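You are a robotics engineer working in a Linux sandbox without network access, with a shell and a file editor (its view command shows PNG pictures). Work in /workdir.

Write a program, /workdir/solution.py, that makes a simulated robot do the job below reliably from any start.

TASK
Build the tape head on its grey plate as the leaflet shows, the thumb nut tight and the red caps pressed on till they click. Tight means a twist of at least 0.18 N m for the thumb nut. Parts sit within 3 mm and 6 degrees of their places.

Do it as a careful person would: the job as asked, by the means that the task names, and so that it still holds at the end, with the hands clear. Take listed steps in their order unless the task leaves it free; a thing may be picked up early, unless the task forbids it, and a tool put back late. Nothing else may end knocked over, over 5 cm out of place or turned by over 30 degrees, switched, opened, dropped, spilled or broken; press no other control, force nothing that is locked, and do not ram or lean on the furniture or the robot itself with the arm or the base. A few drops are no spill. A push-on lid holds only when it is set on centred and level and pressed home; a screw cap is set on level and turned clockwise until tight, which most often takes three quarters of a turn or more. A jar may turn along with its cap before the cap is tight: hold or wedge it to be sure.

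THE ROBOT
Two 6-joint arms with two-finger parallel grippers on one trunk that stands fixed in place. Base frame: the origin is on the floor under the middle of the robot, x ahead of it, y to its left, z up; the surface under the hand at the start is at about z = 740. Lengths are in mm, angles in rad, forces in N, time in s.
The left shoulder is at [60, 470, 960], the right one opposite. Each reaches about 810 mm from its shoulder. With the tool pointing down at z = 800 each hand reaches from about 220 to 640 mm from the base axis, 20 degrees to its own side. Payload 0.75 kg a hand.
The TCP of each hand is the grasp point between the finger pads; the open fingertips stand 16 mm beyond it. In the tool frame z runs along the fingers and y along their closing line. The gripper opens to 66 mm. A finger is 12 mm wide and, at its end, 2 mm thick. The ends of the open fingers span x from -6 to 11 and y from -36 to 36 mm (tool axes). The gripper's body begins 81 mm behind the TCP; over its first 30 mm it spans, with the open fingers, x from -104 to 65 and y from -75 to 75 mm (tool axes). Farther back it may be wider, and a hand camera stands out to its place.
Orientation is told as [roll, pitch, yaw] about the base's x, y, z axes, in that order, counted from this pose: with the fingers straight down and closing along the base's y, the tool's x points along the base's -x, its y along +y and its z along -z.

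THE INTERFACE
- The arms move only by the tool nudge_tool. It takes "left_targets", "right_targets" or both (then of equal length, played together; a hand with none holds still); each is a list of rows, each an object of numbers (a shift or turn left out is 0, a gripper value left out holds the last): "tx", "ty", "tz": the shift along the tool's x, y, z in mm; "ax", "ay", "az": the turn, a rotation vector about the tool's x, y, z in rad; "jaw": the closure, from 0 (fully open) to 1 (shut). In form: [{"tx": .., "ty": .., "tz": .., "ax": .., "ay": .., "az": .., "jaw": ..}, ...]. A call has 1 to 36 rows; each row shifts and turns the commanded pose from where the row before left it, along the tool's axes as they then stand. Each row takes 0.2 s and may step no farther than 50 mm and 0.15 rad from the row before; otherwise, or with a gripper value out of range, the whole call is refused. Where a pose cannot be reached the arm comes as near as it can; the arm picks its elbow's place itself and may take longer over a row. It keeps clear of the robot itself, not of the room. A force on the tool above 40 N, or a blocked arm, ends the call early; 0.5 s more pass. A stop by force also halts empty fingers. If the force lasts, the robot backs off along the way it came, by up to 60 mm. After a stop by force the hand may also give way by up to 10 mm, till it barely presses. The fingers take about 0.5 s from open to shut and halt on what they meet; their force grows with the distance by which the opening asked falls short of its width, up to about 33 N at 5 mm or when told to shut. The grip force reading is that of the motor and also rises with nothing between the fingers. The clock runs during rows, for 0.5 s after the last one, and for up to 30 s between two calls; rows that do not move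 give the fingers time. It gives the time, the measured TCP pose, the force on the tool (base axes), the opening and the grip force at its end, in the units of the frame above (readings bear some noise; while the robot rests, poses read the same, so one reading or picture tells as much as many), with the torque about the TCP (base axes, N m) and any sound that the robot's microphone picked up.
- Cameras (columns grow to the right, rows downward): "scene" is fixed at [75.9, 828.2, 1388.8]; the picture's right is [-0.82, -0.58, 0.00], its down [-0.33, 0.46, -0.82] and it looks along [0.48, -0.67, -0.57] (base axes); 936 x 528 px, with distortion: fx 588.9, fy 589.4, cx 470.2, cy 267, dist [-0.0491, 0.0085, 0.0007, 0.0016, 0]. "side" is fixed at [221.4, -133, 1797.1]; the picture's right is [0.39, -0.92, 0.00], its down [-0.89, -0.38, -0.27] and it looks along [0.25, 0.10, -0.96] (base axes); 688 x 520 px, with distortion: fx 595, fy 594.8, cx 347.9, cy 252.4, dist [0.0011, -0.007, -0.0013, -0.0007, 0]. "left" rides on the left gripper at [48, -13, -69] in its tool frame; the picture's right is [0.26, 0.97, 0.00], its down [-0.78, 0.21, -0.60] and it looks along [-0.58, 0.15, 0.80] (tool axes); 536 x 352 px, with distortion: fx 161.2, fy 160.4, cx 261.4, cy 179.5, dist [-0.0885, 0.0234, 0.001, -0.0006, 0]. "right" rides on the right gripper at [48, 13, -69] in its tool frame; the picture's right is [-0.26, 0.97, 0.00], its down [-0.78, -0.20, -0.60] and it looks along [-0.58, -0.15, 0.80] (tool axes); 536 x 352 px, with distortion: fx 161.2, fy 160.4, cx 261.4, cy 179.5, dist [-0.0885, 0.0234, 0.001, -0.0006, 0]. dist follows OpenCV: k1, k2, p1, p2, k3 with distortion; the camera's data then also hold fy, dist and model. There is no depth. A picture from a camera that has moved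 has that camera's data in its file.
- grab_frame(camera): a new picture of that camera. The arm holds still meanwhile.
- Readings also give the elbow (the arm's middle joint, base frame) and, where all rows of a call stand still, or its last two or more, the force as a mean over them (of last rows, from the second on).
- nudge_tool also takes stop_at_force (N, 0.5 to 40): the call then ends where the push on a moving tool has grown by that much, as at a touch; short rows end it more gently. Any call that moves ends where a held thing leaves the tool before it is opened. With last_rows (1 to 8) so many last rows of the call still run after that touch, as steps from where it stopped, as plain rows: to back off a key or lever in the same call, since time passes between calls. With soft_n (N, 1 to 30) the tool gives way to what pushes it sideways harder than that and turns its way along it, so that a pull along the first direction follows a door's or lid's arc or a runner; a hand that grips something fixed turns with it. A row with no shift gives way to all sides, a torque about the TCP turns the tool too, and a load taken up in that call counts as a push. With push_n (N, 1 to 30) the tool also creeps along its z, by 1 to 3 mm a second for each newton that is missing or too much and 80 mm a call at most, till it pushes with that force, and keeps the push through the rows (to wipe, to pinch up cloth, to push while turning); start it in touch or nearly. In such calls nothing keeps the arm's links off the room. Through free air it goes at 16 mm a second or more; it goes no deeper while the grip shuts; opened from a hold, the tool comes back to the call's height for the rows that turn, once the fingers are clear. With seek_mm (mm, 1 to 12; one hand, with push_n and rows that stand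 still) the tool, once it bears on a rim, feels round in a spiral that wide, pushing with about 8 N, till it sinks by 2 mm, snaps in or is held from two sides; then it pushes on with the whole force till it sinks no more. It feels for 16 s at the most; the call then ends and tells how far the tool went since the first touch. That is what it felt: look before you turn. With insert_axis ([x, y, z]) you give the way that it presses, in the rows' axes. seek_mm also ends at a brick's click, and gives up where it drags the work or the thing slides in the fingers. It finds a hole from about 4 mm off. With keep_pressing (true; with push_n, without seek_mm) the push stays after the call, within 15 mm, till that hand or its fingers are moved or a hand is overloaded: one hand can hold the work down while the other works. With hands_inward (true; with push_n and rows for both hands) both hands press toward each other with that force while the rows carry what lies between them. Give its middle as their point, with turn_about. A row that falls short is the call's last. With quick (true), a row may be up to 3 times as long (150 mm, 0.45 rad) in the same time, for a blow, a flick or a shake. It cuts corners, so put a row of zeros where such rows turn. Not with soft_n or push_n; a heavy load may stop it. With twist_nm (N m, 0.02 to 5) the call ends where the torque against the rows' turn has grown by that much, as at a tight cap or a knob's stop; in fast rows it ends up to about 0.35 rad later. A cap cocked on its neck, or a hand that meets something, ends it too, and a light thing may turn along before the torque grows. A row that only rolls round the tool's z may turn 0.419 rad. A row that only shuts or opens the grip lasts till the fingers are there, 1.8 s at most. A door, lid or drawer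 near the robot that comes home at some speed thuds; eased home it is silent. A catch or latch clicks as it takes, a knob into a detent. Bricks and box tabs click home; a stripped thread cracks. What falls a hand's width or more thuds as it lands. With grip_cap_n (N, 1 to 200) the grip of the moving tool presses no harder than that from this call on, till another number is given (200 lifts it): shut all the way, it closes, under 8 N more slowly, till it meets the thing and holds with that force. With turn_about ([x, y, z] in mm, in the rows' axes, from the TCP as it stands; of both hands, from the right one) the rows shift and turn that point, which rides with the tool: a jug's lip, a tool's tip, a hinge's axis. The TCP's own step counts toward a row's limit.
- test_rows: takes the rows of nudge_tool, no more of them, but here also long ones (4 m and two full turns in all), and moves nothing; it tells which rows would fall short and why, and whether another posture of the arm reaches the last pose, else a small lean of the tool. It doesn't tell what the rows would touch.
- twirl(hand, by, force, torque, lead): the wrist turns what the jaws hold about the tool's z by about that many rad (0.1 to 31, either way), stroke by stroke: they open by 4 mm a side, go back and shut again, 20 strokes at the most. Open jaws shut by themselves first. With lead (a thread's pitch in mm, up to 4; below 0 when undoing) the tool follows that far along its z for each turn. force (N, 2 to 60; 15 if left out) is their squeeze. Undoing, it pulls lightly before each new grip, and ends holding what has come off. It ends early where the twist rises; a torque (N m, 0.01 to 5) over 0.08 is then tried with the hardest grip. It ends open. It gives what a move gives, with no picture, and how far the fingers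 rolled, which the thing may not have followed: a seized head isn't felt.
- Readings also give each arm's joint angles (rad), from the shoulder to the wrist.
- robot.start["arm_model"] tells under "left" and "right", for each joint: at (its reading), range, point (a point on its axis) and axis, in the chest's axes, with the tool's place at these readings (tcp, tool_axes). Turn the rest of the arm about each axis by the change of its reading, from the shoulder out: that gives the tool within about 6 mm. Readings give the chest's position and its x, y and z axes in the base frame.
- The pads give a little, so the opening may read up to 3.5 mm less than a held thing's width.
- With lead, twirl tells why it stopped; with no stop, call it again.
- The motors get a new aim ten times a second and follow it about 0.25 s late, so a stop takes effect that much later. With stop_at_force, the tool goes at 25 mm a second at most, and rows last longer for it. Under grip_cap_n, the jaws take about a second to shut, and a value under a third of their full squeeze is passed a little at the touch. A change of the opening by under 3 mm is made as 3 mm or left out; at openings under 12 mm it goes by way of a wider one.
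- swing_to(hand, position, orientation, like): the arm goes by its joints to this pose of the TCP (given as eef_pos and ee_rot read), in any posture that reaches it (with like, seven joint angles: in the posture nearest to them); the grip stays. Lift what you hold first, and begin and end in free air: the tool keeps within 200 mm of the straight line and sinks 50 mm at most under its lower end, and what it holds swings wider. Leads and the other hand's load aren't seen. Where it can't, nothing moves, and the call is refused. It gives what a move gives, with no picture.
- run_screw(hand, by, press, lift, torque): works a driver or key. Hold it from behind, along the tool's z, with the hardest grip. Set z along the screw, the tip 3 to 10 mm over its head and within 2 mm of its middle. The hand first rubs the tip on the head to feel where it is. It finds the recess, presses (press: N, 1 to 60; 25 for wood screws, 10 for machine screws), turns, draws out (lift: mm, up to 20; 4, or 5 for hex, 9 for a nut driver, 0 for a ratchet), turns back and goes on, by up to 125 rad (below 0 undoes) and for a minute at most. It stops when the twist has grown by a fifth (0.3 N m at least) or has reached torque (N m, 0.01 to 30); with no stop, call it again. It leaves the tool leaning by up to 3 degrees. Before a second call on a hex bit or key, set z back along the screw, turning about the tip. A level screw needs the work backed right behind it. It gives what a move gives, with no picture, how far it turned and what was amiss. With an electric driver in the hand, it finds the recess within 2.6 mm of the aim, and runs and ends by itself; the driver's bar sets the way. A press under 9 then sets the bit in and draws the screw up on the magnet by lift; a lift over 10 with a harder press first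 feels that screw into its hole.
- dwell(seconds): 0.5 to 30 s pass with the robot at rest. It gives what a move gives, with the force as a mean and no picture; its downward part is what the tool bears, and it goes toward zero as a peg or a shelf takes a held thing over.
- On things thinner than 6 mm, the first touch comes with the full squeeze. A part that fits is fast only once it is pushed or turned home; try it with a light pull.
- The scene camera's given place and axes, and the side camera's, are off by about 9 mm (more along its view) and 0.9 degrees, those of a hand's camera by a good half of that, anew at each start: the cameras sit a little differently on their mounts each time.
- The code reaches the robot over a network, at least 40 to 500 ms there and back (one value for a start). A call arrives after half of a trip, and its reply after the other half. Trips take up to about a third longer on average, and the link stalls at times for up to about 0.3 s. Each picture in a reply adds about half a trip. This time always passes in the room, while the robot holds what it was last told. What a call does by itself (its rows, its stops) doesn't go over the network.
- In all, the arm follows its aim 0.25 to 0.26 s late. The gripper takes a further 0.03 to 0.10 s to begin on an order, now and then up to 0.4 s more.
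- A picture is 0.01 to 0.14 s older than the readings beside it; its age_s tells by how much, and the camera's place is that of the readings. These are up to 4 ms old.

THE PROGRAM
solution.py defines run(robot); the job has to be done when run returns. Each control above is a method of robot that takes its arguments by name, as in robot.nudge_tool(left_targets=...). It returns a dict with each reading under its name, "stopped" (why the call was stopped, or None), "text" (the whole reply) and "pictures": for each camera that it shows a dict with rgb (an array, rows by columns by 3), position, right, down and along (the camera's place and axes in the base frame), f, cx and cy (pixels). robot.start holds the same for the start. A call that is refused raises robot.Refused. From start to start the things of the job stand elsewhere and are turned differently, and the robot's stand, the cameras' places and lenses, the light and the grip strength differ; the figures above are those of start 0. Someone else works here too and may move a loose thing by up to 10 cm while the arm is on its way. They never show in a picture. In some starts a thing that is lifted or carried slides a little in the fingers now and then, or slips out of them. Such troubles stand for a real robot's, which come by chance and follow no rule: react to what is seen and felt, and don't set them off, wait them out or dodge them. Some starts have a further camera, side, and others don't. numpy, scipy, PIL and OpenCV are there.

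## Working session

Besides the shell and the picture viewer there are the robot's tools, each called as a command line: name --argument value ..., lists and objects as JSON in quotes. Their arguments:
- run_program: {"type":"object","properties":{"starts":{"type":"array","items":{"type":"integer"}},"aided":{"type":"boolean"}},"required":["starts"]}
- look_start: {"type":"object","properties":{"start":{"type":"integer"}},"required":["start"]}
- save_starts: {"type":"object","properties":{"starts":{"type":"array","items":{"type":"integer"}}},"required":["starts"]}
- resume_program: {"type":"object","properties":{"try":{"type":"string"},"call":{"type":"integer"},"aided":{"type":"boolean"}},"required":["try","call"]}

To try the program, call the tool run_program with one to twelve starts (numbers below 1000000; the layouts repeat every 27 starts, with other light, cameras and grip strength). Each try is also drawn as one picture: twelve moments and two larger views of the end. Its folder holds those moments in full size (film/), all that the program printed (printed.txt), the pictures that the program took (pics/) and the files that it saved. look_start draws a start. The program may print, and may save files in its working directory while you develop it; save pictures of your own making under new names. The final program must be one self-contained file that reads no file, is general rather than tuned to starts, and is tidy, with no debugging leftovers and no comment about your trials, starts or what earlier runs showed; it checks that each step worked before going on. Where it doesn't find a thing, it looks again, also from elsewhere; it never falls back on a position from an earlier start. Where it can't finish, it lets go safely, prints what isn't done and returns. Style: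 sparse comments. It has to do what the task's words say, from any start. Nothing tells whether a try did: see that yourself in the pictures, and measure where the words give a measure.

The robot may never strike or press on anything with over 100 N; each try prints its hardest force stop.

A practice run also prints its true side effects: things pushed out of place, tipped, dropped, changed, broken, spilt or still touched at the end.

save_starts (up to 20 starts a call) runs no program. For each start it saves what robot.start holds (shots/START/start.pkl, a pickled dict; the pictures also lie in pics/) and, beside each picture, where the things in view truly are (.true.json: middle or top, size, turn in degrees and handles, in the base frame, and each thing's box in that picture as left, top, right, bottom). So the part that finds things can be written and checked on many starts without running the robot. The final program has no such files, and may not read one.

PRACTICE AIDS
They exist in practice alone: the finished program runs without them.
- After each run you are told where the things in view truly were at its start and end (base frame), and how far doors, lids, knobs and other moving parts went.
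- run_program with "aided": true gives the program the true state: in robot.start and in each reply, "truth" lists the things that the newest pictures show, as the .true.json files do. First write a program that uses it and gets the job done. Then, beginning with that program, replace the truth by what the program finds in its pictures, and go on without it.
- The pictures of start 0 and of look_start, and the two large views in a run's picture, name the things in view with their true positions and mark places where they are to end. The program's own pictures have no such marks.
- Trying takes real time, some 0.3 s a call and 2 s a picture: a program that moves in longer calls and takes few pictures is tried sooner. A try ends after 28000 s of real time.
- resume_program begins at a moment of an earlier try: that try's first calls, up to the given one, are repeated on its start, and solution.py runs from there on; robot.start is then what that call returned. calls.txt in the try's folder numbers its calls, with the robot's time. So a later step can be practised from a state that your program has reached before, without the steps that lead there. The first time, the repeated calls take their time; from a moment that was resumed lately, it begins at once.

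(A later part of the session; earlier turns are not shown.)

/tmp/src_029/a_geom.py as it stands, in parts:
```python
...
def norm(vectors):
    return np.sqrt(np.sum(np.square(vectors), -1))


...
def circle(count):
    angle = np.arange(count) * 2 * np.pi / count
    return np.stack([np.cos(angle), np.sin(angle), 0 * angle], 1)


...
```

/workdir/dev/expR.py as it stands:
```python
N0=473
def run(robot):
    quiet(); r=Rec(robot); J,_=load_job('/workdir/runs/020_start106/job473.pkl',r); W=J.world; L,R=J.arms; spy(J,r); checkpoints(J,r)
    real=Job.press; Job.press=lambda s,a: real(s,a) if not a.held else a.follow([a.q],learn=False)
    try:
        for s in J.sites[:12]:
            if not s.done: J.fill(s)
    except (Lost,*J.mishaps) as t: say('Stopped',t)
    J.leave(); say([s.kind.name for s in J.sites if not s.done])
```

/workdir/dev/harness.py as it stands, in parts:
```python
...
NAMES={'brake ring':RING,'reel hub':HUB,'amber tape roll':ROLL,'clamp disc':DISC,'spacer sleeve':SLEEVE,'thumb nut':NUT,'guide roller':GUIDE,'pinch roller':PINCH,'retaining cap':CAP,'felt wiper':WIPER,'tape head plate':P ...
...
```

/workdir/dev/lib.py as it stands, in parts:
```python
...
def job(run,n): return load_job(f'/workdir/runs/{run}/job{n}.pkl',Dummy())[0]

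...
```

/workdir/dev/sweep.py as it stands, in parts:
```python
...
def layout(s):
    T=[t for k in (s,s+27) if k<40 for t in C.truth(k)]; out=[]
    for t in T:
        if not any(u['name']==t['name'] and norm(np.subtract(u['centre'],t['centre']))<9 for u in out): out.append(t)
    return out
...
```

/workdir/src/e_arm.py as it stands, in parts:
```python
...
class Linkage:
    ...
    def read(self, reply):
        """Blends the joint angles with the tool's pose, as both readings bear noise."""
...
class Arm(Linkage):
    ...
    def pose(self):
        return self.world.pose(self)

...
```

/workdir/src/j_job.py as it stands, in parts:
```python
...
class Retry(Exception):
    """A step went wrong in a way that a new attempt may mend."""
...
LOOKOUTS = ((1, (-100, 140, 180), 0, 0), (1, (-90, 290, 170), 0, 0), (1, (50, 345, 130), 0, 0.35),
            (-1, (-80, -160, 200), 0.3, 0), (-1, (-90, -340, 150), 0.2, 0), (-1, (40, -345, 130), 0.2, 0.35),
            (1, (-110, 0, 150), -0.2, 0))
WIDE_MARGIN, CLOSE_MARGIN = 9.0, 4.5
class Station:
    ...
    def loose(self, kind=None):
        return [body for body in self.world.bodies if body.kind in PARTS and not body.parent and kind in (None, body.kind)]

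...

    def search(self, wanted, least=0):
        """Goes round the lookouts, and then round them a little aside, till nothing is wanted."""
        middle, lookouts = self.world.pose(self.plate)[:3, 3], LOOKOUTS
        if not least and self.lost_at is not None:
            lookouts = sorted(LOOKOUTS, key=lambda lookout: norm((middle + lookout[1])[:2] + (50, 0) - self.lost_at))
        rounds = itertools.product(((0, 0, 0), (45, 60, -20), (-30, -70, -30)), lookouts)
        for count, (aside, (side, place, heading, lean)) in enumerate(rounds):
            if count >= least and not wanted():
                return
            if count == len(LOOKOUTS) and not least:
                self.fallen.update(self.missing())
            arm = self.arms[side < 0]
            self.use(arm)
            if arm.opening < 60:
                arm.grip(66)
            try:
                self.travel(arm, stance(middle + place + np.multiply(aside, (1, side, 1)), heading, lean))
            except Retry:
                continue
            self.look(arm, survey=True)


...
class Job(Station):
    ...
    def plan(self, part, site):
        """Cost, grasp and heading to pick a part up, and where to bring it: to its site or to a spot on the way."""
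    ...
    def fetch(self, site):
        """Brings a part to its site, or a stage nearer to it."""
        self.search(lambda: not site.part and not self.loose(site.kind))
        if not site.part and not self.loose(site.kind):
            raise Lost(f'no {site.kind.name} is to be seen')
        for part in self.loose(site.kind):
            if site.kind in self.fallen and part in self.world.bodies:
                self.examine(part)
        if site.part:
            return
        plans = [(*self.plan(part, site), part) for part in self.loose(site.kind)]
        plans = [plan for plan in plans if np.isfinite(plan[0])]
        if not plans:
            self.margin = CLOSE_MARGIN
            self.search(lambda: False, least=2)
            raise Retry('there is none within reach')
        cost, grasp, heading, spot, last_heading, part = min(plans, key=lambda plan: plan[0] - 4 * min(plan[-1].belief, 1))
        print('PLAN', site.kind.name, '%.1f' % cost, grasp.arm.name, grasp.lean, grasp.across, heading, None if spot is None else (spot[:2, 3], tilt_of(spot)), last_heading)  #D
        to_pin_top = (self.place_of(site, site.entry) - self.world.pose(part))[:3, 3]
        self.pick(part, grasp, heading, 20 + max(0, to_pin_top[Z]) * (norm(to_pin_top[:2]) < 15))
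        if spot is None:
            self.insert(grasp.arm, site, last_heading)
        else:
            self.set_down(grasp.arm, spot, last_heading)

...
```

```bash
cd /workdir && cat src/h_find.py; cat dev/build.sh dev/res.sh dev/sum.sh dev/expF.py dev/harness.py dev/lib.py dev/sweep.py
```

```text
# ---------------------------------------------------------------- finding things

def grid(xs, ys, step):
    x, y = np.meshgrid(np.arange(*xs, step), np.arange(*ys, step), indexing='ij')
    return np.stack([x, y, 0 * x], -1).astype(float)


class Finder:
    """Looks for things in one view by sliding their outlines over the bench."""

    def __init__(self, world, arm, view, fallen=False):
        self.world, self.arm, self.view, self.fallen = world, arm, view, fallen

    @property
    def back(self):
        return inv(self.arm.camera_at(self.world.state))

    def tint(self, name, points, back):
        seen = carry(back, points)
        pixels = self.view.pixels(seen)
        shown = self.view.shows(pixels) & (seen[..., Z] > 20)
        u, v = np.moveaxis(np.rint(pixels * shown[..., None]).astype(int), -1, 0)
        return self.view.tints[name][v, u] * shown

    def in_sight(self, points, body=None):
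        seen = carry(self.back, points)
        keep = np.nonzero(self.view.shows(self.view.pixels(seen)) & (seen[:, Z] > 20))[0]
        for pose, solids, margin in self.world.blinds(self.arm, self.world.state, body):
            back = inv(pose)
            for solid in solids:
                keep = keep[~solid.hides(carry(back, seen[keep]), back[:3, 3], margin)]
        return np.isin(np.arange(len(points)), keep)

    def probes(self, kind, pose, apart, back):
        """Points just inside and just outside a thing's outline."""
        track, eye = Track(self.view, Body(kind, None, fallen=self.fallen), None), inv(back)[:3, 3]
        track.select(back @ pose, [], framed=False)
        points = carry(pose, track.points)
        rim = np.nonzero(track.rim & (points[:, Z] < 70))[0]
        rim = rim[::1 + len(rim) // 48]
        across = np.cross(track.tangents[rim] @ pose[:3, :3].T, points[rim] - eye)
        across *= np.sign(np.sum(across * (track.outward[rim] @ pose[:3, :3].T), 1))[:, None]
        across *= apart / (norm(across)[:, None] + 1e-9)
        return points[rim] - across, points[rim] + across

    def scan(self, kind, rests, spots, apart):
        """The best poses, with their scores, for a thing that rests in one of the ways at one of the spots."""
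        back, found = self.back, []
        for rest in rests:
            marks = spots + carry(rest, kind.mark)
            likely = np.nonzero(self.tint(kind.tint, marks, back) > 0.4)
            places = spots[likely][self.in_sight(marks[likely])]
            cells = np.floor(places[:, :2] / (60 + kind.radius)) @ (1, 1000)
            for cell in np.unique(cells):
                group = places[cells == cell]
                inner, outer = self.probes(kind, shift(*group.mean(0)) @ rest, apart, back)
                if len(inner) < 6:
                    continue
                inner, outer = (group[:, None] - group.mean(0) + points for points in (inner, outer))
                edge = self.tint(kind.tint, inner, back) * (1 - self.tint(kind.tint, outer, back))
                scores = edge.mean(1)
                scores *= np.minimum(1, 3 * self.tint('bench', outer, back).mean(1) + (group[:, Z] > 0))
                found += [(scores[k], shift(*group[k]) @ rest) for k in np.nonzero(scores > 0.8 * max(0.3, scores.max()))[0]]
        best = []
        for score, pose in sorted(found, key=lambda pair: -pair[0]):
            if len(best) < 4 and all(norm(pose[:3, 3] - other[:3, 3]) > kind.radius for _, other in best):
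                best.append((score, pose))
        return best

    def confirm(self, kind, poses, sigmas, least, widest):
        """Fits the edges from each of the poses, and takes the thing into the world if they match."""
        world, best = self.world, None
        body = world.add(kind, poses[0], sigmas)
        body.fallen = self.fallen
        for pose in poses:
            world.put(body, pose, sigmas)
            state, cover, tracks = world.fit(self.view, self.arm, [body], widest=widest)
            track = tracks.get(body)
            if track: print('   try', kind.name, pose[:3, 3], '%.0f %.2f %d' % (track.size, track.match, track.merit), np.degrees(tilt_of(body.pose_at(state))).round())  #D
            if track and track.match > least and track.size > 8 and (not best or track.merit > best[0]):
                best = track.merit, track.verdict(), pose, state, cover
        if not best:
            return world.remove(body)
        _, body.belief, pose, state, cover = best
        world.put(body, pose, sigmas)
        world.accept(state, cover)
        return body

    def front_edge(self):
        """Where the green of the bench begins, ahead of the robot."""
        y = self.arm.pose[Y, 3]
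        spots = grid((150, 700), (y - 150, y + 150), 3)
        green = self.tint('bench', spots, self.back) > 0.6
        starts = spots[green.argmax(0), 0, X][green.sum(0) > 15]
        return np.median(starts) if len(starts) > 30 else None

    def plate(self, front):
        spots = grid((front + 100, front + 300), (-300, 500), 10)
        for score, pose in self.scan(PLATE, [turn(Z, k * np.pi / 24) for k in range(-12, 12)], spots, 9)[:1]:
            print('   plate', score)  #D
            return self.confirm(PLATE, [pose, pose @ turn(Z, np.pi)], (30, 30, 0.02, 0.05, 0.05, 100), 0.55, 14)

    def leaflet(self, plate):
        x, y = self.world.pose(plate)[:2, 3]
        spots = grid((x + 72, x + 160), (y - 75, y + 75), 5)
        for score, pose in self.scan(LEAFLET, [turn(Z, k * 0.03) for k in range(-10, 11)], spots, 6)[:1]:
            print('   leaflet', score)  #D
            return self.confirm(LEAFLET, [pose], (10, 5, 1, 3, 10, 40), 0.35, 6)

    def align(self, leaflet):
        """Slides the leaflet along its foot to where paper, and no bench, is seen."""
        pose, along, offsets = self.world.pose(leaflet), np.arange(-330, 330, 3), np.arange(-90, 91, 3)
        foot = carry(pose, np.outer(along, (0, 1, 0)) + (7, 0, 4))
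        paper = (self.tint('pale', foot, self.back) - self.tint('bench', foot, self.back)) * self.in_sight(foot, leaflet)
        scores = np.sign(210 - np.abs(along - offsets[:, None])) @ paper - np.abs(offsets) / 4
        if offsets[scores.argmax()]: print('   align', offsets[scores.argmax()])  #D
        if abs(offsets[scores.argmax()]) > 5:
            self.world.put(leaflet, pose @ shift(y=offsets[scores.argmax()]), (4, 5, 1, 3, 10, 20))

    def has_hole(self, kind, pose):
        """Whether the top is darker in its middle than around it."""
        top = np.vstack([circle(6) * 1.5, circle(12) * (kind.radius + kind.solids[0].bore) / 2]) + (0, 0, kind.height)
        light = self.view.sample(self.view.rgb, self.view.pixels(carry(self.back @ pose, top))[None])[0, :, :2].sum(1)
        return light[:6].min() < 0.8 * np.percentile(light[6:], 20)

    def on_pin(self, kind, seat, rises):
        """Adds a part that is at its seat, or higher up on its pin."""
        for score, pose in self.scan(kind, [shift(*-seat[:3, 3]) @ seat], seat[:3, 3] + np.outer(rises, (0, 0, 1)), 2.8)[:1]:
            return self.confirm(kind, [pose], (0.5, 0.5, 2, 10, 10, 0.05), 0.55, 5)

    def landing(self, spots, reach):
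        """The spots within reach of the camera, each raised onto the highest broad surface there."""
        spots = spots[norm(spots - inv(self.back)[:3, 3]) < reach]
        for body in self.world.bodies:
            if body.kind in (PLATE, HUB, ROLL, DISC):
                pose, slab = self.world.pose(body), body.kind.solids[0]
                level = spots * (1, 1, 0) + (0, 0, pose[Z, 3] + slab.skin[:, Z].max())
                onto = (slab.gap(carry(inv(pose), level)) < 1) & (level[:, Z] > spots[:, Z])
                spots[onto] = level[onto]
        return spots

    def tumbled(self, kind, spots):
        """Adds a part that has fallen. It may stand on something, lean, lie or be upside down."""
        world, spots, sigmas = self.world, self.landing(spots, min(500, 22 * kind.radius + 60)), (2, 2, 2, 120, 120, 0.05)
        tilts = np.arange(4 if kind.radius > 20 else 13 if kind is NUT else 7) * np.pi / 12
        rests = [kind.resting(tilt, heading) for tilt in tilts
                 for heading in np.linspace(0, 2 * np.pi, 1 + int(20 * np.sin(tilt)), endpoint=False)]
        found = sorted((pair for rest in rests for pair in self.scan(kind, [rest], spots, 2.8)[:2]), key=lambda pair: -pair[0])
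        poses = [pose for score, pose in found[:50] if score > 0.4 and self.in_sight(carry(pose, kind.skin)).mean() > 0.5]
        part = self.confirm(kind, poses, sigmas, 0.5, 5) if poses else None
        if part and kind is NUT:
            pose = world.pose(part)
            world.remove(part)
            part = self.confirm(kind, [pose, pose @ shift(z=22.4) @ turn(X, np.pi)], sigmas, 0.5, 4)
        if part: print('TUMBLED', kind.name, world.pose(part)[:3, 3], 'tilt %.2f' % tilt_of(world.pose(part)))  #D
        if part and not astray(world.pose(part)):
            world.put(part, shift(*world.pose(part)[:2, 3]), 3 * STANDING)
            part.fallen = False
        return part

    def parts(self, kinds, spots):
        """Adds the loose parts that stand at any of the spots. Tall ones go first, as they hide the others."""
        distance = norm(spots - inv(self.back)[:3, 3])
        for kind in sorted(kinds, key=lambda kind: -kind.height):
            rests = [turn(Z, k * np.pi / 10) for k in range(10 if kind is WIPER else 1)]
            for score, pose in self.scan(kind, rests, spots[distance < min(600, 38 * kind.radius)], 2.8):
                if score > 0.5 and self.in_sight(carry(pose, kind.mark[None])).all() and self.world.is_free(kind, pose):
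                    print('   score %.2f' % score, end='')  #D
                    part = self.confirm(kind, [pose], (20, 20, 0.02, 0.05, 0.05, 200 if kind is WIPER else 0.05), 0.55, 5)
                    if part and kind in (NUT, SLEEVE) and not self.has_hole(kind, self.world.pose(part)):
                        print('   no hole')  #D
                        self.world.remove(part)
#!/bin/sh
cd /workdir
if [ -n "$1" ]; then cat src/[a-y]_*.py dev/harness.py dev/$1.py > solution.py; else cat src/[a-z]_*.py | grep -v '#D$' > solution.py; fi
python3 -m py_compile solution.py
#!/bin/sh
# res.sh RUN N LAST 'extra code'
cd /workdir; cat > dev/expR.py <<F
N0=$2
def run(robot):
    quiet(); r=Rec(robot); J,_=load_job('/workdir/runs/$1/job$2.pkl',r); W=J.world; L,R=J.arms; spy(J,r); checkpoints(J,r)
    $4
    try:
        for s in J.sites[:$3]:
            if not s.done: J.fill(s)
    except (Lost,*J.mishaps) as t: say('Stopped',t)
    J.leave(); say([s.kind.name for s in J.sites if not s.done])
F
sh dev/build.sh expR
#!/bin/sh
# sum.sh RUNPREFIX: troubles per start
cd /workdir; for d in runs/$1_start*; do echo "$d snaps $(grep -c 'heard: snap' $d/debug.txt) blocked $(grep -c BLOCKED $d/debug.txt) early $(grep -c EARLY $d/debug.txt) restarts $(grep -c restart $d/debug.txt) | $(grep -E 'TROUBLE|TUMBLED|heard: [^s]' $d/debug.txt | cut -c1-70 | tr '\n' ';' | cut -c1-400)"; done
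def run(robot):
    quiet(); r=Rec(robot); J=Job(r); W=J.world; spy(J,r); checkpoints(J,r)
    try:
        J.find_plate(); J.search(J.missing,least=len(LOOKOUTS))
        for s in J.sites: J.fill(s)
    except (Lost,*J.mishaps) as t: say('Stopped',t)
    J.leave(); pickle.dump(LOG,open('follow.pkl','wb')); say([s.kind.name for s in J.sites if not s.done])

import pickle, time, os
np.set_printoptions(precision=2,suppress=True,linewidth=190)
NAMES={'brake ring':RING,'reel hub':HUB,'amber tape roll':ROLL,'clamp disc':DISC,'spacer sleeve':SLEEVE,'thumb nut':NUT,'guide roller':GUIDE,'pinch roller':PINCH,'retaining cap':CAP,'felt wiper':WIPER,'tape head plate':PLATE}
import builtins
LOG=[]
say=builtins.print
def quiet():
    f=open('debug.txt','w')
    globals()['print']=lambda *a,**k: say(*a,**{**k,'file':f,'flush':True})
class Rec:
    def __init__(s,robot): s.r=robot; s.start=robot.start; s.Refused=robot.Refused; s.n=globals().get('N0',0); s.f=open('log.pkl','wb'); s.put(('start',{},robot.start)); s.truth=robot.start.get('truth'); s.spent={}; s.known={}
    def put(s,x): pickle.dump(x,s.f); s.f.flush()
    def __getattr__(s,n):
        def f(**k):
            t0=time.time(); r=getattr(s.r,n)(**k); s.spent[n]=round(s.spent.get(n,0)+time.time()-t0,1); s.n+=1; s.put((n,k,r))
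            if r.get('truth'): s.truth=r['truth']; s.known.update({(t['name'],tuple(np.round(np.array(t['centre'])/9))):t for t in s.truth})
            extra=[l for l in r.get('text','').split('\n') if l and not l.startswith(('left_','right_','time_s','chest')) and 'joints allow' not in l]
            if extra and n!='grab_frame': print('   <%d %s>'%(s.n,n),' | '.join(extra)[:400])
            return r
        return f
def draw(view,tracks,k=2):
    im=cv2.resize(np.clip(view.rgb,0,255).astype(np.uint8),None,fx=k,fy=k,interpolation=cv2.INTER_CUBIC)
    for t in tracks.values():
        for u,g in zip(t.pixels,t.good): cv2.circle(im,tuple(np.round((u*k+(k-1)/2)*4).astype(int)),2,(255,0,255) if g else (255,255,0),-1,cv2.LINE_AA,2)
    return im[::-1,::-1]

def spy(J,r):
    W=J.world; learn=W.learn
    def f(v,a,bodies):
        before=a.pose; tr=learn(v,a,bodies); d=as_six(inv(before)@a.pose)
        print(r.n,'look',a.name,d,' '.join(f'{b.kind.name.split()[-1]}:{t.size:.0f}/{t.match:.2f}' for b,t in tr.items()))
        if a.held and a.held in W.bodies: print('     held',W.state[a.held.slots],'w',a.opening,W.pose(a.held)[:3,3]+[0,0,740+a.held.kind.height/2],[(t['centre'],t['tilt']) for t in r.truth or [] if NAMES.get(t['name']) is a.held.kind])
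        cv2.imwrite(f'o{r.n:04d}.jpg',draw(v,tr)[...,::-1])
        pickle.dump(dict(n=r.n,hand=a.name,camera=a.camera_at(W.state),tool=a.pose,opening=a.opening,bodies=[(id(b),b.kind.name,W.pose(b),'held' if isinstance(b.parent,Arm) else 'on' if b.parent else 'free') for b in W.bodies]),r.g); r.g.flush()
        return tr
    W.learn=f; r.g=open('poses.pkl','wb')

import io
def _consts(): return {k:v for k,v in globals().items() if isinstance(v,(type,Kind)) and getattr(v,'__module__',None)==Job.__module__ or k=='HAND'}
def dump_job(J,path,extra=None):
    names={id(v):k for k,v in _consts().items()}
    class P(pickle.Pickler):
        def persistent_id(s,o):
            if o is J.robot: return 'robot'
            return names.get(id(o))
    learn=J.world.__dict__.pop('learn',None); J.finder=None
    keep=[(a,a.reply) for a in J.arms]
    for a in J.arms: a.reply={k:v for k,v in a.reply.items() if k!='pictures'}
    with open(path,'wb') as f: P(f).dump((J,extra))
    for a,x in keep: a.reply=x
    if learn: J.world.learn=learn
def load_job(path,robot):
    C=_consts()
    class U(pickle.Unpickler):
        def persistent_load(s,k): return robot if k=='robot' else C[k]
    J,e=U(open(path,"rb")).load()
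    J.world.__dict__.setdefault("dice",np.random.default_rng(0)); J.__dict__.setdefault("tried",[]); J.__dict__.setdefault("fallen",set()); J.__dict__.setdefault("margin",9.0); J.__dict__.setdefault("sounds",[])
    for a in J.arms: a.sounds=J.sounds
    for b in J.world.bodies+[a.jaws for a in J.arms]: b.__dict__.setdefault("fallen",False)
    for a in J.arms: a.__dict__.setdefault("adrift",False); a.__dict__.setdefault("shut",False)
    for s in J.sites: s.caught=s.entry-min(6,(s.entry-s.stop)/2)
    return J,e

def checkpoints(J,r):
    fill=Job.fill
    def f(s,site):
        dump_job(J,f'job{r.n}.pkl'); print('CHECKPOINT',r.n,site.kind.name,'t',J.arms[0].reply['time_s'],J.arms[1].reply['time_s'])
        return fill(s,site)
    Job.fill=f

def report(J,r):
    W=J.world; T=[t for t in r.known.values() if t['name'] in NAMES]; out=[]
    P=W.pose(J.plate); used=set(); errs=[0]
    tp=[t for t in T if t['name']=='tape head plate']
    off=np.r_[P[:2,3]-tp[0]['centre'][:2]] if tp else np.zeros(2)
    for t in T:
        c=[(norm(W.pose(b)[:2,3]-t['centre'][:2]-off),i) for i,b in enumerate(W.bodies) if b.kind is NAMES[t['name']]]
        if c and min(c)[0]<20: used.add(min(c)[1]); errs.append(min(c)[0])
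        else: out.append(f"MISS {t['name']}{t['centre'][:2]}")
    for i,b in enumerate(W.bodies):
        if b.kind in PARTS and i not in used: out.append(f'FALSE {b.kind.name}{W.pose(b)[:2,3]}')
    f=lambda k:[(inv(P)@W.pose(b))[:3,3].round().tolist()+[round(float(heading_of(W.pose(b))),2)] for b in W.bodies if b.kind is k]
    say('REPORT',P[:2,3],'off',off,'yaw %.2f'%heading_of(P),'front %.0f'%(J.front-P[0,3]),'err %.1f'%max(errs),'L',f(LEAFLET),'W',f(WALL),' '.join(out),[k.name for k in J.missing()],flush=True)
import glob,sys,os
os.environ.setdefault('OPENBLAS_NUM_THREADS','1')
exec(compile(''.join(open(f).read() for f in sorted(glob.glob('/workdir/src/[a-y]_*.py'))+['/workdir/dev/harness.py']),'src','exec'))
import common as C
from logs import stream

class Refused(Exception): pass
class Dummy: Refused=Refused
def job(run,n): return load_job(f'/workdir/runs/{run}/job{n}.pkl',Dummy())[0]

KINDS={k.name:k for k in (*PARTS,PLATE,LEAFLET,WALL)}
class Fixed(Linkage):
    def camera_at(s,state): return s.cam0@change(state[s.free])
    def pose_at(s,state,q=None): return s.camera_at(state)@inv(s.cam0)@s.tool0
def poses(run):
    P={}
    with open(f'/workdir/runs/{run}/poses.pkl','rb') as f:
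        try:
            while True: p=pickle.load(f); P[p['n']]=p
        except EOFError: pass
    return P
def scenes(run,ns=None,skip=()):
    """yields n, world, arm, view, truth (in the world's frame) for logged looks"""
    P=poses(run); reply=None; off=np.array([0,0,-740.]); n0=None
    with open(f'/workdir/runs/{run}/log.pkl','rb') as f:
        src=open(f'/workdir/runs/{run}/solution.py').read(); i=int(src.split('\nN0=')[1].split()[0]) if '\nN0=' in src else 0; i-=1
        while True:
            try: n,k,r=pickle.load(f)
            except EOFError: return
            i+=1
            if 'left_eef_pos' in r: reply=r
            if n!='grab_frame' or i not in P: continue
            p=P[i]; pl=[b[2] for b in p['bodies'] if b[1]=='plate']; tp=[x for x in r.get('truth') or [] if x['name']=='tape head plate']
            if pl and tp: off=np.r_[pl[0][:2,3]-tp[0]['centre'][:2],-740]
            if ns is not None and i not in ns:
                if i>max(ns): return
                continue
            W=World(); A=Fixed(W,k['camera']); A.read(reply); A.free=A.slots=W.new_slots([.3,.3,.3,1,1,1]); A.cam0=p['camera']; A.tool0=p['tool']
            for _,name,pose,how in p['bodies']:
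                if name in KINDS and name not in skip: b=W.add(KINDS[name],pose,np.full(6,.05)); b.how=how
            yield i,W,A,View(r['pictures'][k['camera']]),[{**t,'c':t['centre']+off} for t in r.get('truth') or []]
from lib import *
class Still(Dummy):
    def __init__(s,start): s.start=start
def layout(s):
    T=[t for k in (s,s+27) if k<40 for t in C.truth(k)]; out=[]
    for t in T:
        if not any(u['name']==t['name'] and norm(np.subtract(u['centre'],t['centre']))<9 for u in out): out.append(t)
    return out
def build(s,far=None):
    T=layout(s); J=Job(Still(C.start(s))); W=J.world
    for t in T:
        if t['name'] in NAMES:
            k=NAMES[t['name']]; yaw=np.radians(t['yaw']) if k is WIPER else 0
            b=W.add(k,shift(*t['centre'][:2])@turn(Z,yaw),np.full(6,.1))
            if k is PLATE: J.plate=b
    if not J.plate: return None
    c=W.pose(J.plate)[:3,3]; L=[t for t in T if t['name']=='leaflet' and 0<t['centre'][1]<250]
    t=L[0] if L else dict(centre=c+(160,0,0),yaw=-90)
    W.add(LEAFLET,shift(*t['centre'][:2])@turn(Z,np.radians(t['yaw']+90))@shift(-72.5),np.full(6,.1))
    W.add(WALL,shift(c[0]+248),np.full(6,.1)); J.front=c[0]-173
    return J
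def go(J,a,goal,load=None,opening=66):
    q=a.joints_for(a.reachable(goal)); r=Room(J.world,a,opening,J.margin,load,ignore=[b for b in J.world.bodies if getattr(b,'gone',0)]).route(a.q,q); a.q=q
    return '-' if r is None else str(len(r))
def sweep(s):
    J=build(s)
    if not J: print(s,'no plate'); return
    W=J.world; out=[]; act=None
    for a in J.arms: a.q=a.joints_for(J.home(a))
    for site in J.sites:
        for _ in range(3):
            plans=[(J.plan(p,site),p) for p in J.loose(site.kind)]
            if not plans: out.append(f'{site.kind.name} missing'); break
            pl,part=min(plans,key=lambda x:x[0][0])
            if not np.isfinite(pl[0]): out.append(f'!!{site.kind.name} NOPLAN {W.pose(part)[:2,3]}'); W.put(part,J.place_of(site),np.full(6,.1),J.plate); site.part=part; break
            cost,g,h,spot,h2=pl; a=g.arm; t=''
            if act not in(None,a): t+=go(J,act,J.home(act))+','
            act=a
            t+=go(J,a,shift(z=45)@g.at(W.pose(part),h),None,g.opening)
            a.q=a.joints_for(shift(z=20)@g.at(W.pose(part),h)); part.gone=1
            load=(part.kind,inv(g.tool))
            dest=J.place_of(site,site.entry) if spot is None else spot
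            t+=','+go(J,a,shift(z=20)@g.at(dest,h2),load,g.width); part.gone=0
            if cost>3.2 or '-' in t: out.append(f'{"!!" if "-" in t else ""}{site.kind.name.split()[-1]}:{cost:.1f}{a.name[0]}{g.lean}{"R" if spot is not None else ""}[{t}]')
            if spot is None: W.put(part,J.place_of(site),np.full(6,.1),J.plate); site.part=part; break
            W.put(part,spot,np.full(6,.1)); a.q=a.joints_for(shift(z=45)@g.at(dest,h2))
    print(s,W.pose(J.plate)[:2,3],' '.join(out),flush=True)
if __name__=='__main__':
    for s in eval(sys.argv[1]): sweep(s)
```

```bash
cd /workdir && python3 - <<'E'
import re
p='src/j_job.py'; s=open(p).read()
s=s.replace('''    def search(self, wanted, least=0):
        """Goes round the lookouts, and then round them a little aside, till nothing is wanted."""
        middle, lookouts = self.world.pose(self.plate)[:3, 3], LOOKOUTS
        if not least and self.lost_at is not None:
            lookouts = sorted(LOOKOUTS, key=lambda lookout: norm((middle + lookout[1])[:2] + (50, 0) - self.lost_at))
''','''    def search(self, wanted, least=0, near=None):
        """Goes round the lookouts, and then round them a little aside, till nothing is wanted."""
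        middle, lookouts = self.world.pose(self.plate)[:3, 3], LOOKOUTS
        if near is not None:
            lookouts = sorted(LOOKOUTS, key=lambda lookout: norm((middle + lookout[1])[:2] + (50, 0) - near))
''')
s=s.replace('''self.search(lambda: not site.part and not self.loose(site.kind))''','''self.search(lambda: not site.part and not self.loose(site.kind), near=self.lost_at)''')
s=s.replace('''        plans = [(*self.plan(part, site), part) for part in self.loose(site.kind)]
        plans = [plan for plan in plans if np.isfinite(plan[0])]
        if not plans:
            self.margin = CLOSE_MARGIN
            self.search(lambda: False, least=2)
            raise Retry('there is none within reach')
''','''        plans = [(*self.plan(part, site), part) for part in self.loose(site.kind)]
        if not any(np.isfinite(plan[0]) for plan in plans):
            self.margin = CLOSE_MARGIN
            for *_, part in plans:
                self.search(lambda: False, least=2, near=self.world.pose(part)[:2, 3])
            raise Retry('there is none within reach')
''')
open(p,'w').write(s)
E
cat > dev/t60.py <<'E'
from lib import *
J=job('032_start146',634); W=J.world
site=next(s for s in J.sites if not s.done)
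for m in (9,4.5):
    J.margin=m
    for p in J.loose(site.kind):
        pl=J.plan(p,site); print(m,W.pose(p)[:3,3],pl[0],pl[1] and (pl[1].arm.name,pl[1].lean),pl[2],None if pl[3] is None else pl[3][:3,3])
E
cd dev && time python3 t60.py
```

```text
9 [ 712.37 -169.89   -0.  ] 4.691461069967191 ('right', 0.8) 0.581159725090113 None
4.5 [ 712.37 -169.89   -0.  ] 4.566601977247526 ('right', 0.85) 0.581159725090113 None
real	0m5.359s
user	0m5.245s
sys	0m0.052s
```

```bash
cd /workdir && cat > dev/t61.py <<'E'
from sweep import *
import collections
D=collections.defaultdict(list)
for s in range(27):
    T=layout(s); pl=[t for t in T if t['name']=='tape head plate']
    if not pl: continue
    c=np.array(pl[0]['centre'][:2])
    for t in T:
        if t['name'] in NAMES and t['name']!='tape head plate': D[t['name']].append(np.r_[np.array(t['centre'][:2])-c,c])
        elif t['name'] not in NAMES: D['*'+t['name']].append(np.r_[np.array(t['centre'][:2])-c,c])
im=np.full((600,1100,3),255,np.uint8)
cols={'retaining cap':(0,0,255),'thumb nut':(0,180,200),'felt wiper':(0,160,0)}
for k,v in D.items():
    v=np.array(v); print(k,len(v),'x',v[:,0].min().round(),v[:,0].max().round(),'y',v[:,1].min().round(),v[:,1].max().round())
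    for p in v:
        r=int(NAMES[k].radius/3) if k in NAMES else 2
        cv2.circle(im,(int(550-p[1]),int(350-p[0])),r,cols.get(k,(120,120,120)) if k in NAMES else (255,0,0),1)
cv2.rectangle(im,(550-125,350-68),(550+125,350+68),(0,0,0),1)
cv2.imwrite('/workdir/v/dist.png',im)
E
cd dev && python3 t61.py; cd .. && sh dev/res.sh 032_start146 634 13 ""
```

```text
brake ring 25 x -139.0 207.0 y 97.0 432.0
reel hub 25 x -121.0 3.0 y 216.0 428.0
amber tape roll 25 x -55.0 190.0 y 213.0 443.0
clamp disc 25 x -12.0 182.0 y -404.0 -288.0
spacer sleeve 25 x -119.0 128.0 y -423.0 49.0
guide roller 50 x -177.0 102.0 y -409.0 103.0
pinch roller 25 x -145.0 206.0 y -361.0 71.0
felt wiper 25 x -152.0 203.0 y -424.0 138.0
thumb nut 25 x -144.0 207.0 y -437.0 -112.0
retaining cap 75 x -169.0 213.0 y -415.0 120.0
*red plug 20 x -216.0 -216.0 y -544.0 -512.0
*red lead 14 x -102.0 -102.0 y -528.0 -528.0
*leaflet 21 x 156.0 178.0 y -49.0 19.0
*blue plug 2 x -216.0 -216.0 y -674.0 -642.0
*blue lead 1 x -102.0 -102.0 y -658.0 -658.0
*purple lead 1 x -102.0 -102.0 y -593.0 -593.0
```

resume_program --try "032_start146" --call 634 --aided true

```text
start 146: the program ran to its end; ended at 1125 s after 90 calls; force stops 0; side effects: none; picture: runs/033_start146/film.png
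truly, at the start (base frame, mm): brake ring middle [411.0, 214.0, 745.0], turned -165.0 degrees; reel hub middle [492.0, 365.0, 757.0], turned -74.0 degrees; amber tape roll middle [666.0, 418.0, 755.0], turned 32.0 degrees; clamp disc middle [633.0, -227.0, 748.0], turned -91.0 degrees; spacer sleeve middle [557.0, -103.0, 746.0], turned -75.0 degrees; guide roller middle [512.0, -256.0, 759.0], turned 144.0 degrees; pinch roller middle [397.0, 11.0, 759.0], turned 103.0 degrees; guide roller middle [417.0, -294.0, 759.0], turned 18.0 degrees; felt wiper middle [494.0, -319.0, 763.0], turned 11.0 degrees; thumb nut middle [460.0, -175.0, 748.0], turned -48.0 degrees; retaining cap middle [516.0, -89.0, 747.0], turned 6.0 degrees; retaining cap middle [710.0, -167.0, 747.0], turned -119.0 degrees; retaining cap middle [636.0, -339.0, 747.0], turned -15.0 degrees; red plug middle [319.0, -434.0, 746.0], turned -90.0 degrees; tape head plate middle [535.0, 78.0, 789.0], turned -90.0 degrees; red lead middle [433.0, -450.0, 743.0]
truly, at the end (base frame, mm): brake ring middle [534.0, 138.0, 759.0], turned 162.0 degrees; reel hub middle [534.0, 138.0, 781.0], turned -70.0 degrees; amber tape roll middle [535.0, 139.0, 783.0], turned 1.0 degrees; clamp disc middle [535.0, 138.0, 806.0], turned -50.0 degrees; spacer sleeve middle [535.0, 138.0, 820.0], turned -6.0 degrees; guide roller middle [577.0, 51.0, 783.0], turned -166.0 degrees; pinch roller middle [499.0, 26.0, 783.0], turned 94.0 degrees; guide roller middle [571.0, -20.0, 783.0], turned 84.0 degrees; felt wiper middle [495.0, -25.0, 777.0], turned 90.0 degrees; thumb nut middle [535.0, 138.0, 834.0], turned -76.0 degrees; retaining cap middle [499.0, 26.0, 810.0], turned -19.0 degrees; retaining cap middle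 [571.0, -20.0, 810.0], turned -137.0 degrees; retaining cap middle [577.0, 50.0, 810.0], turned 22.0 degrees; red plug middle [319.0, -434.0, 746.0], turned -90.0 degrees; red plug middle [319.0, -466.0, 746.0], turned -90.0 degrees; purple plug middle [319.0, -499.0, 746.0], turned -90.0 degrees
[]
```

View /workdir/v/dist.png

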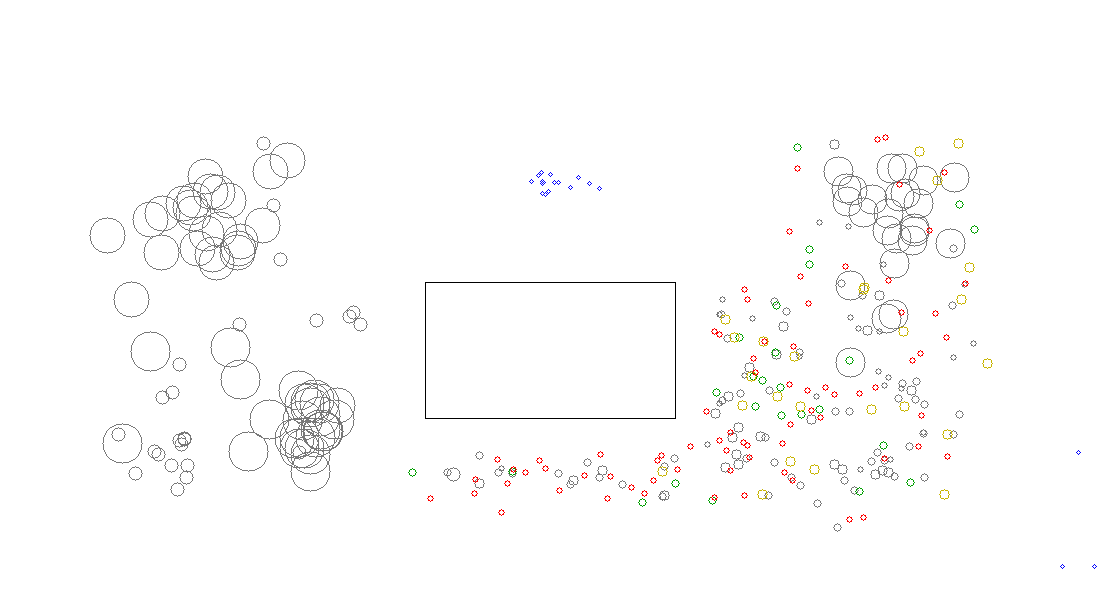

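```bash
cd /workdir && sh dev/build.sh expF && rm -rf /tmp/src_034 && cp -r src /tmp/src_034
```

```text
(no output)
```

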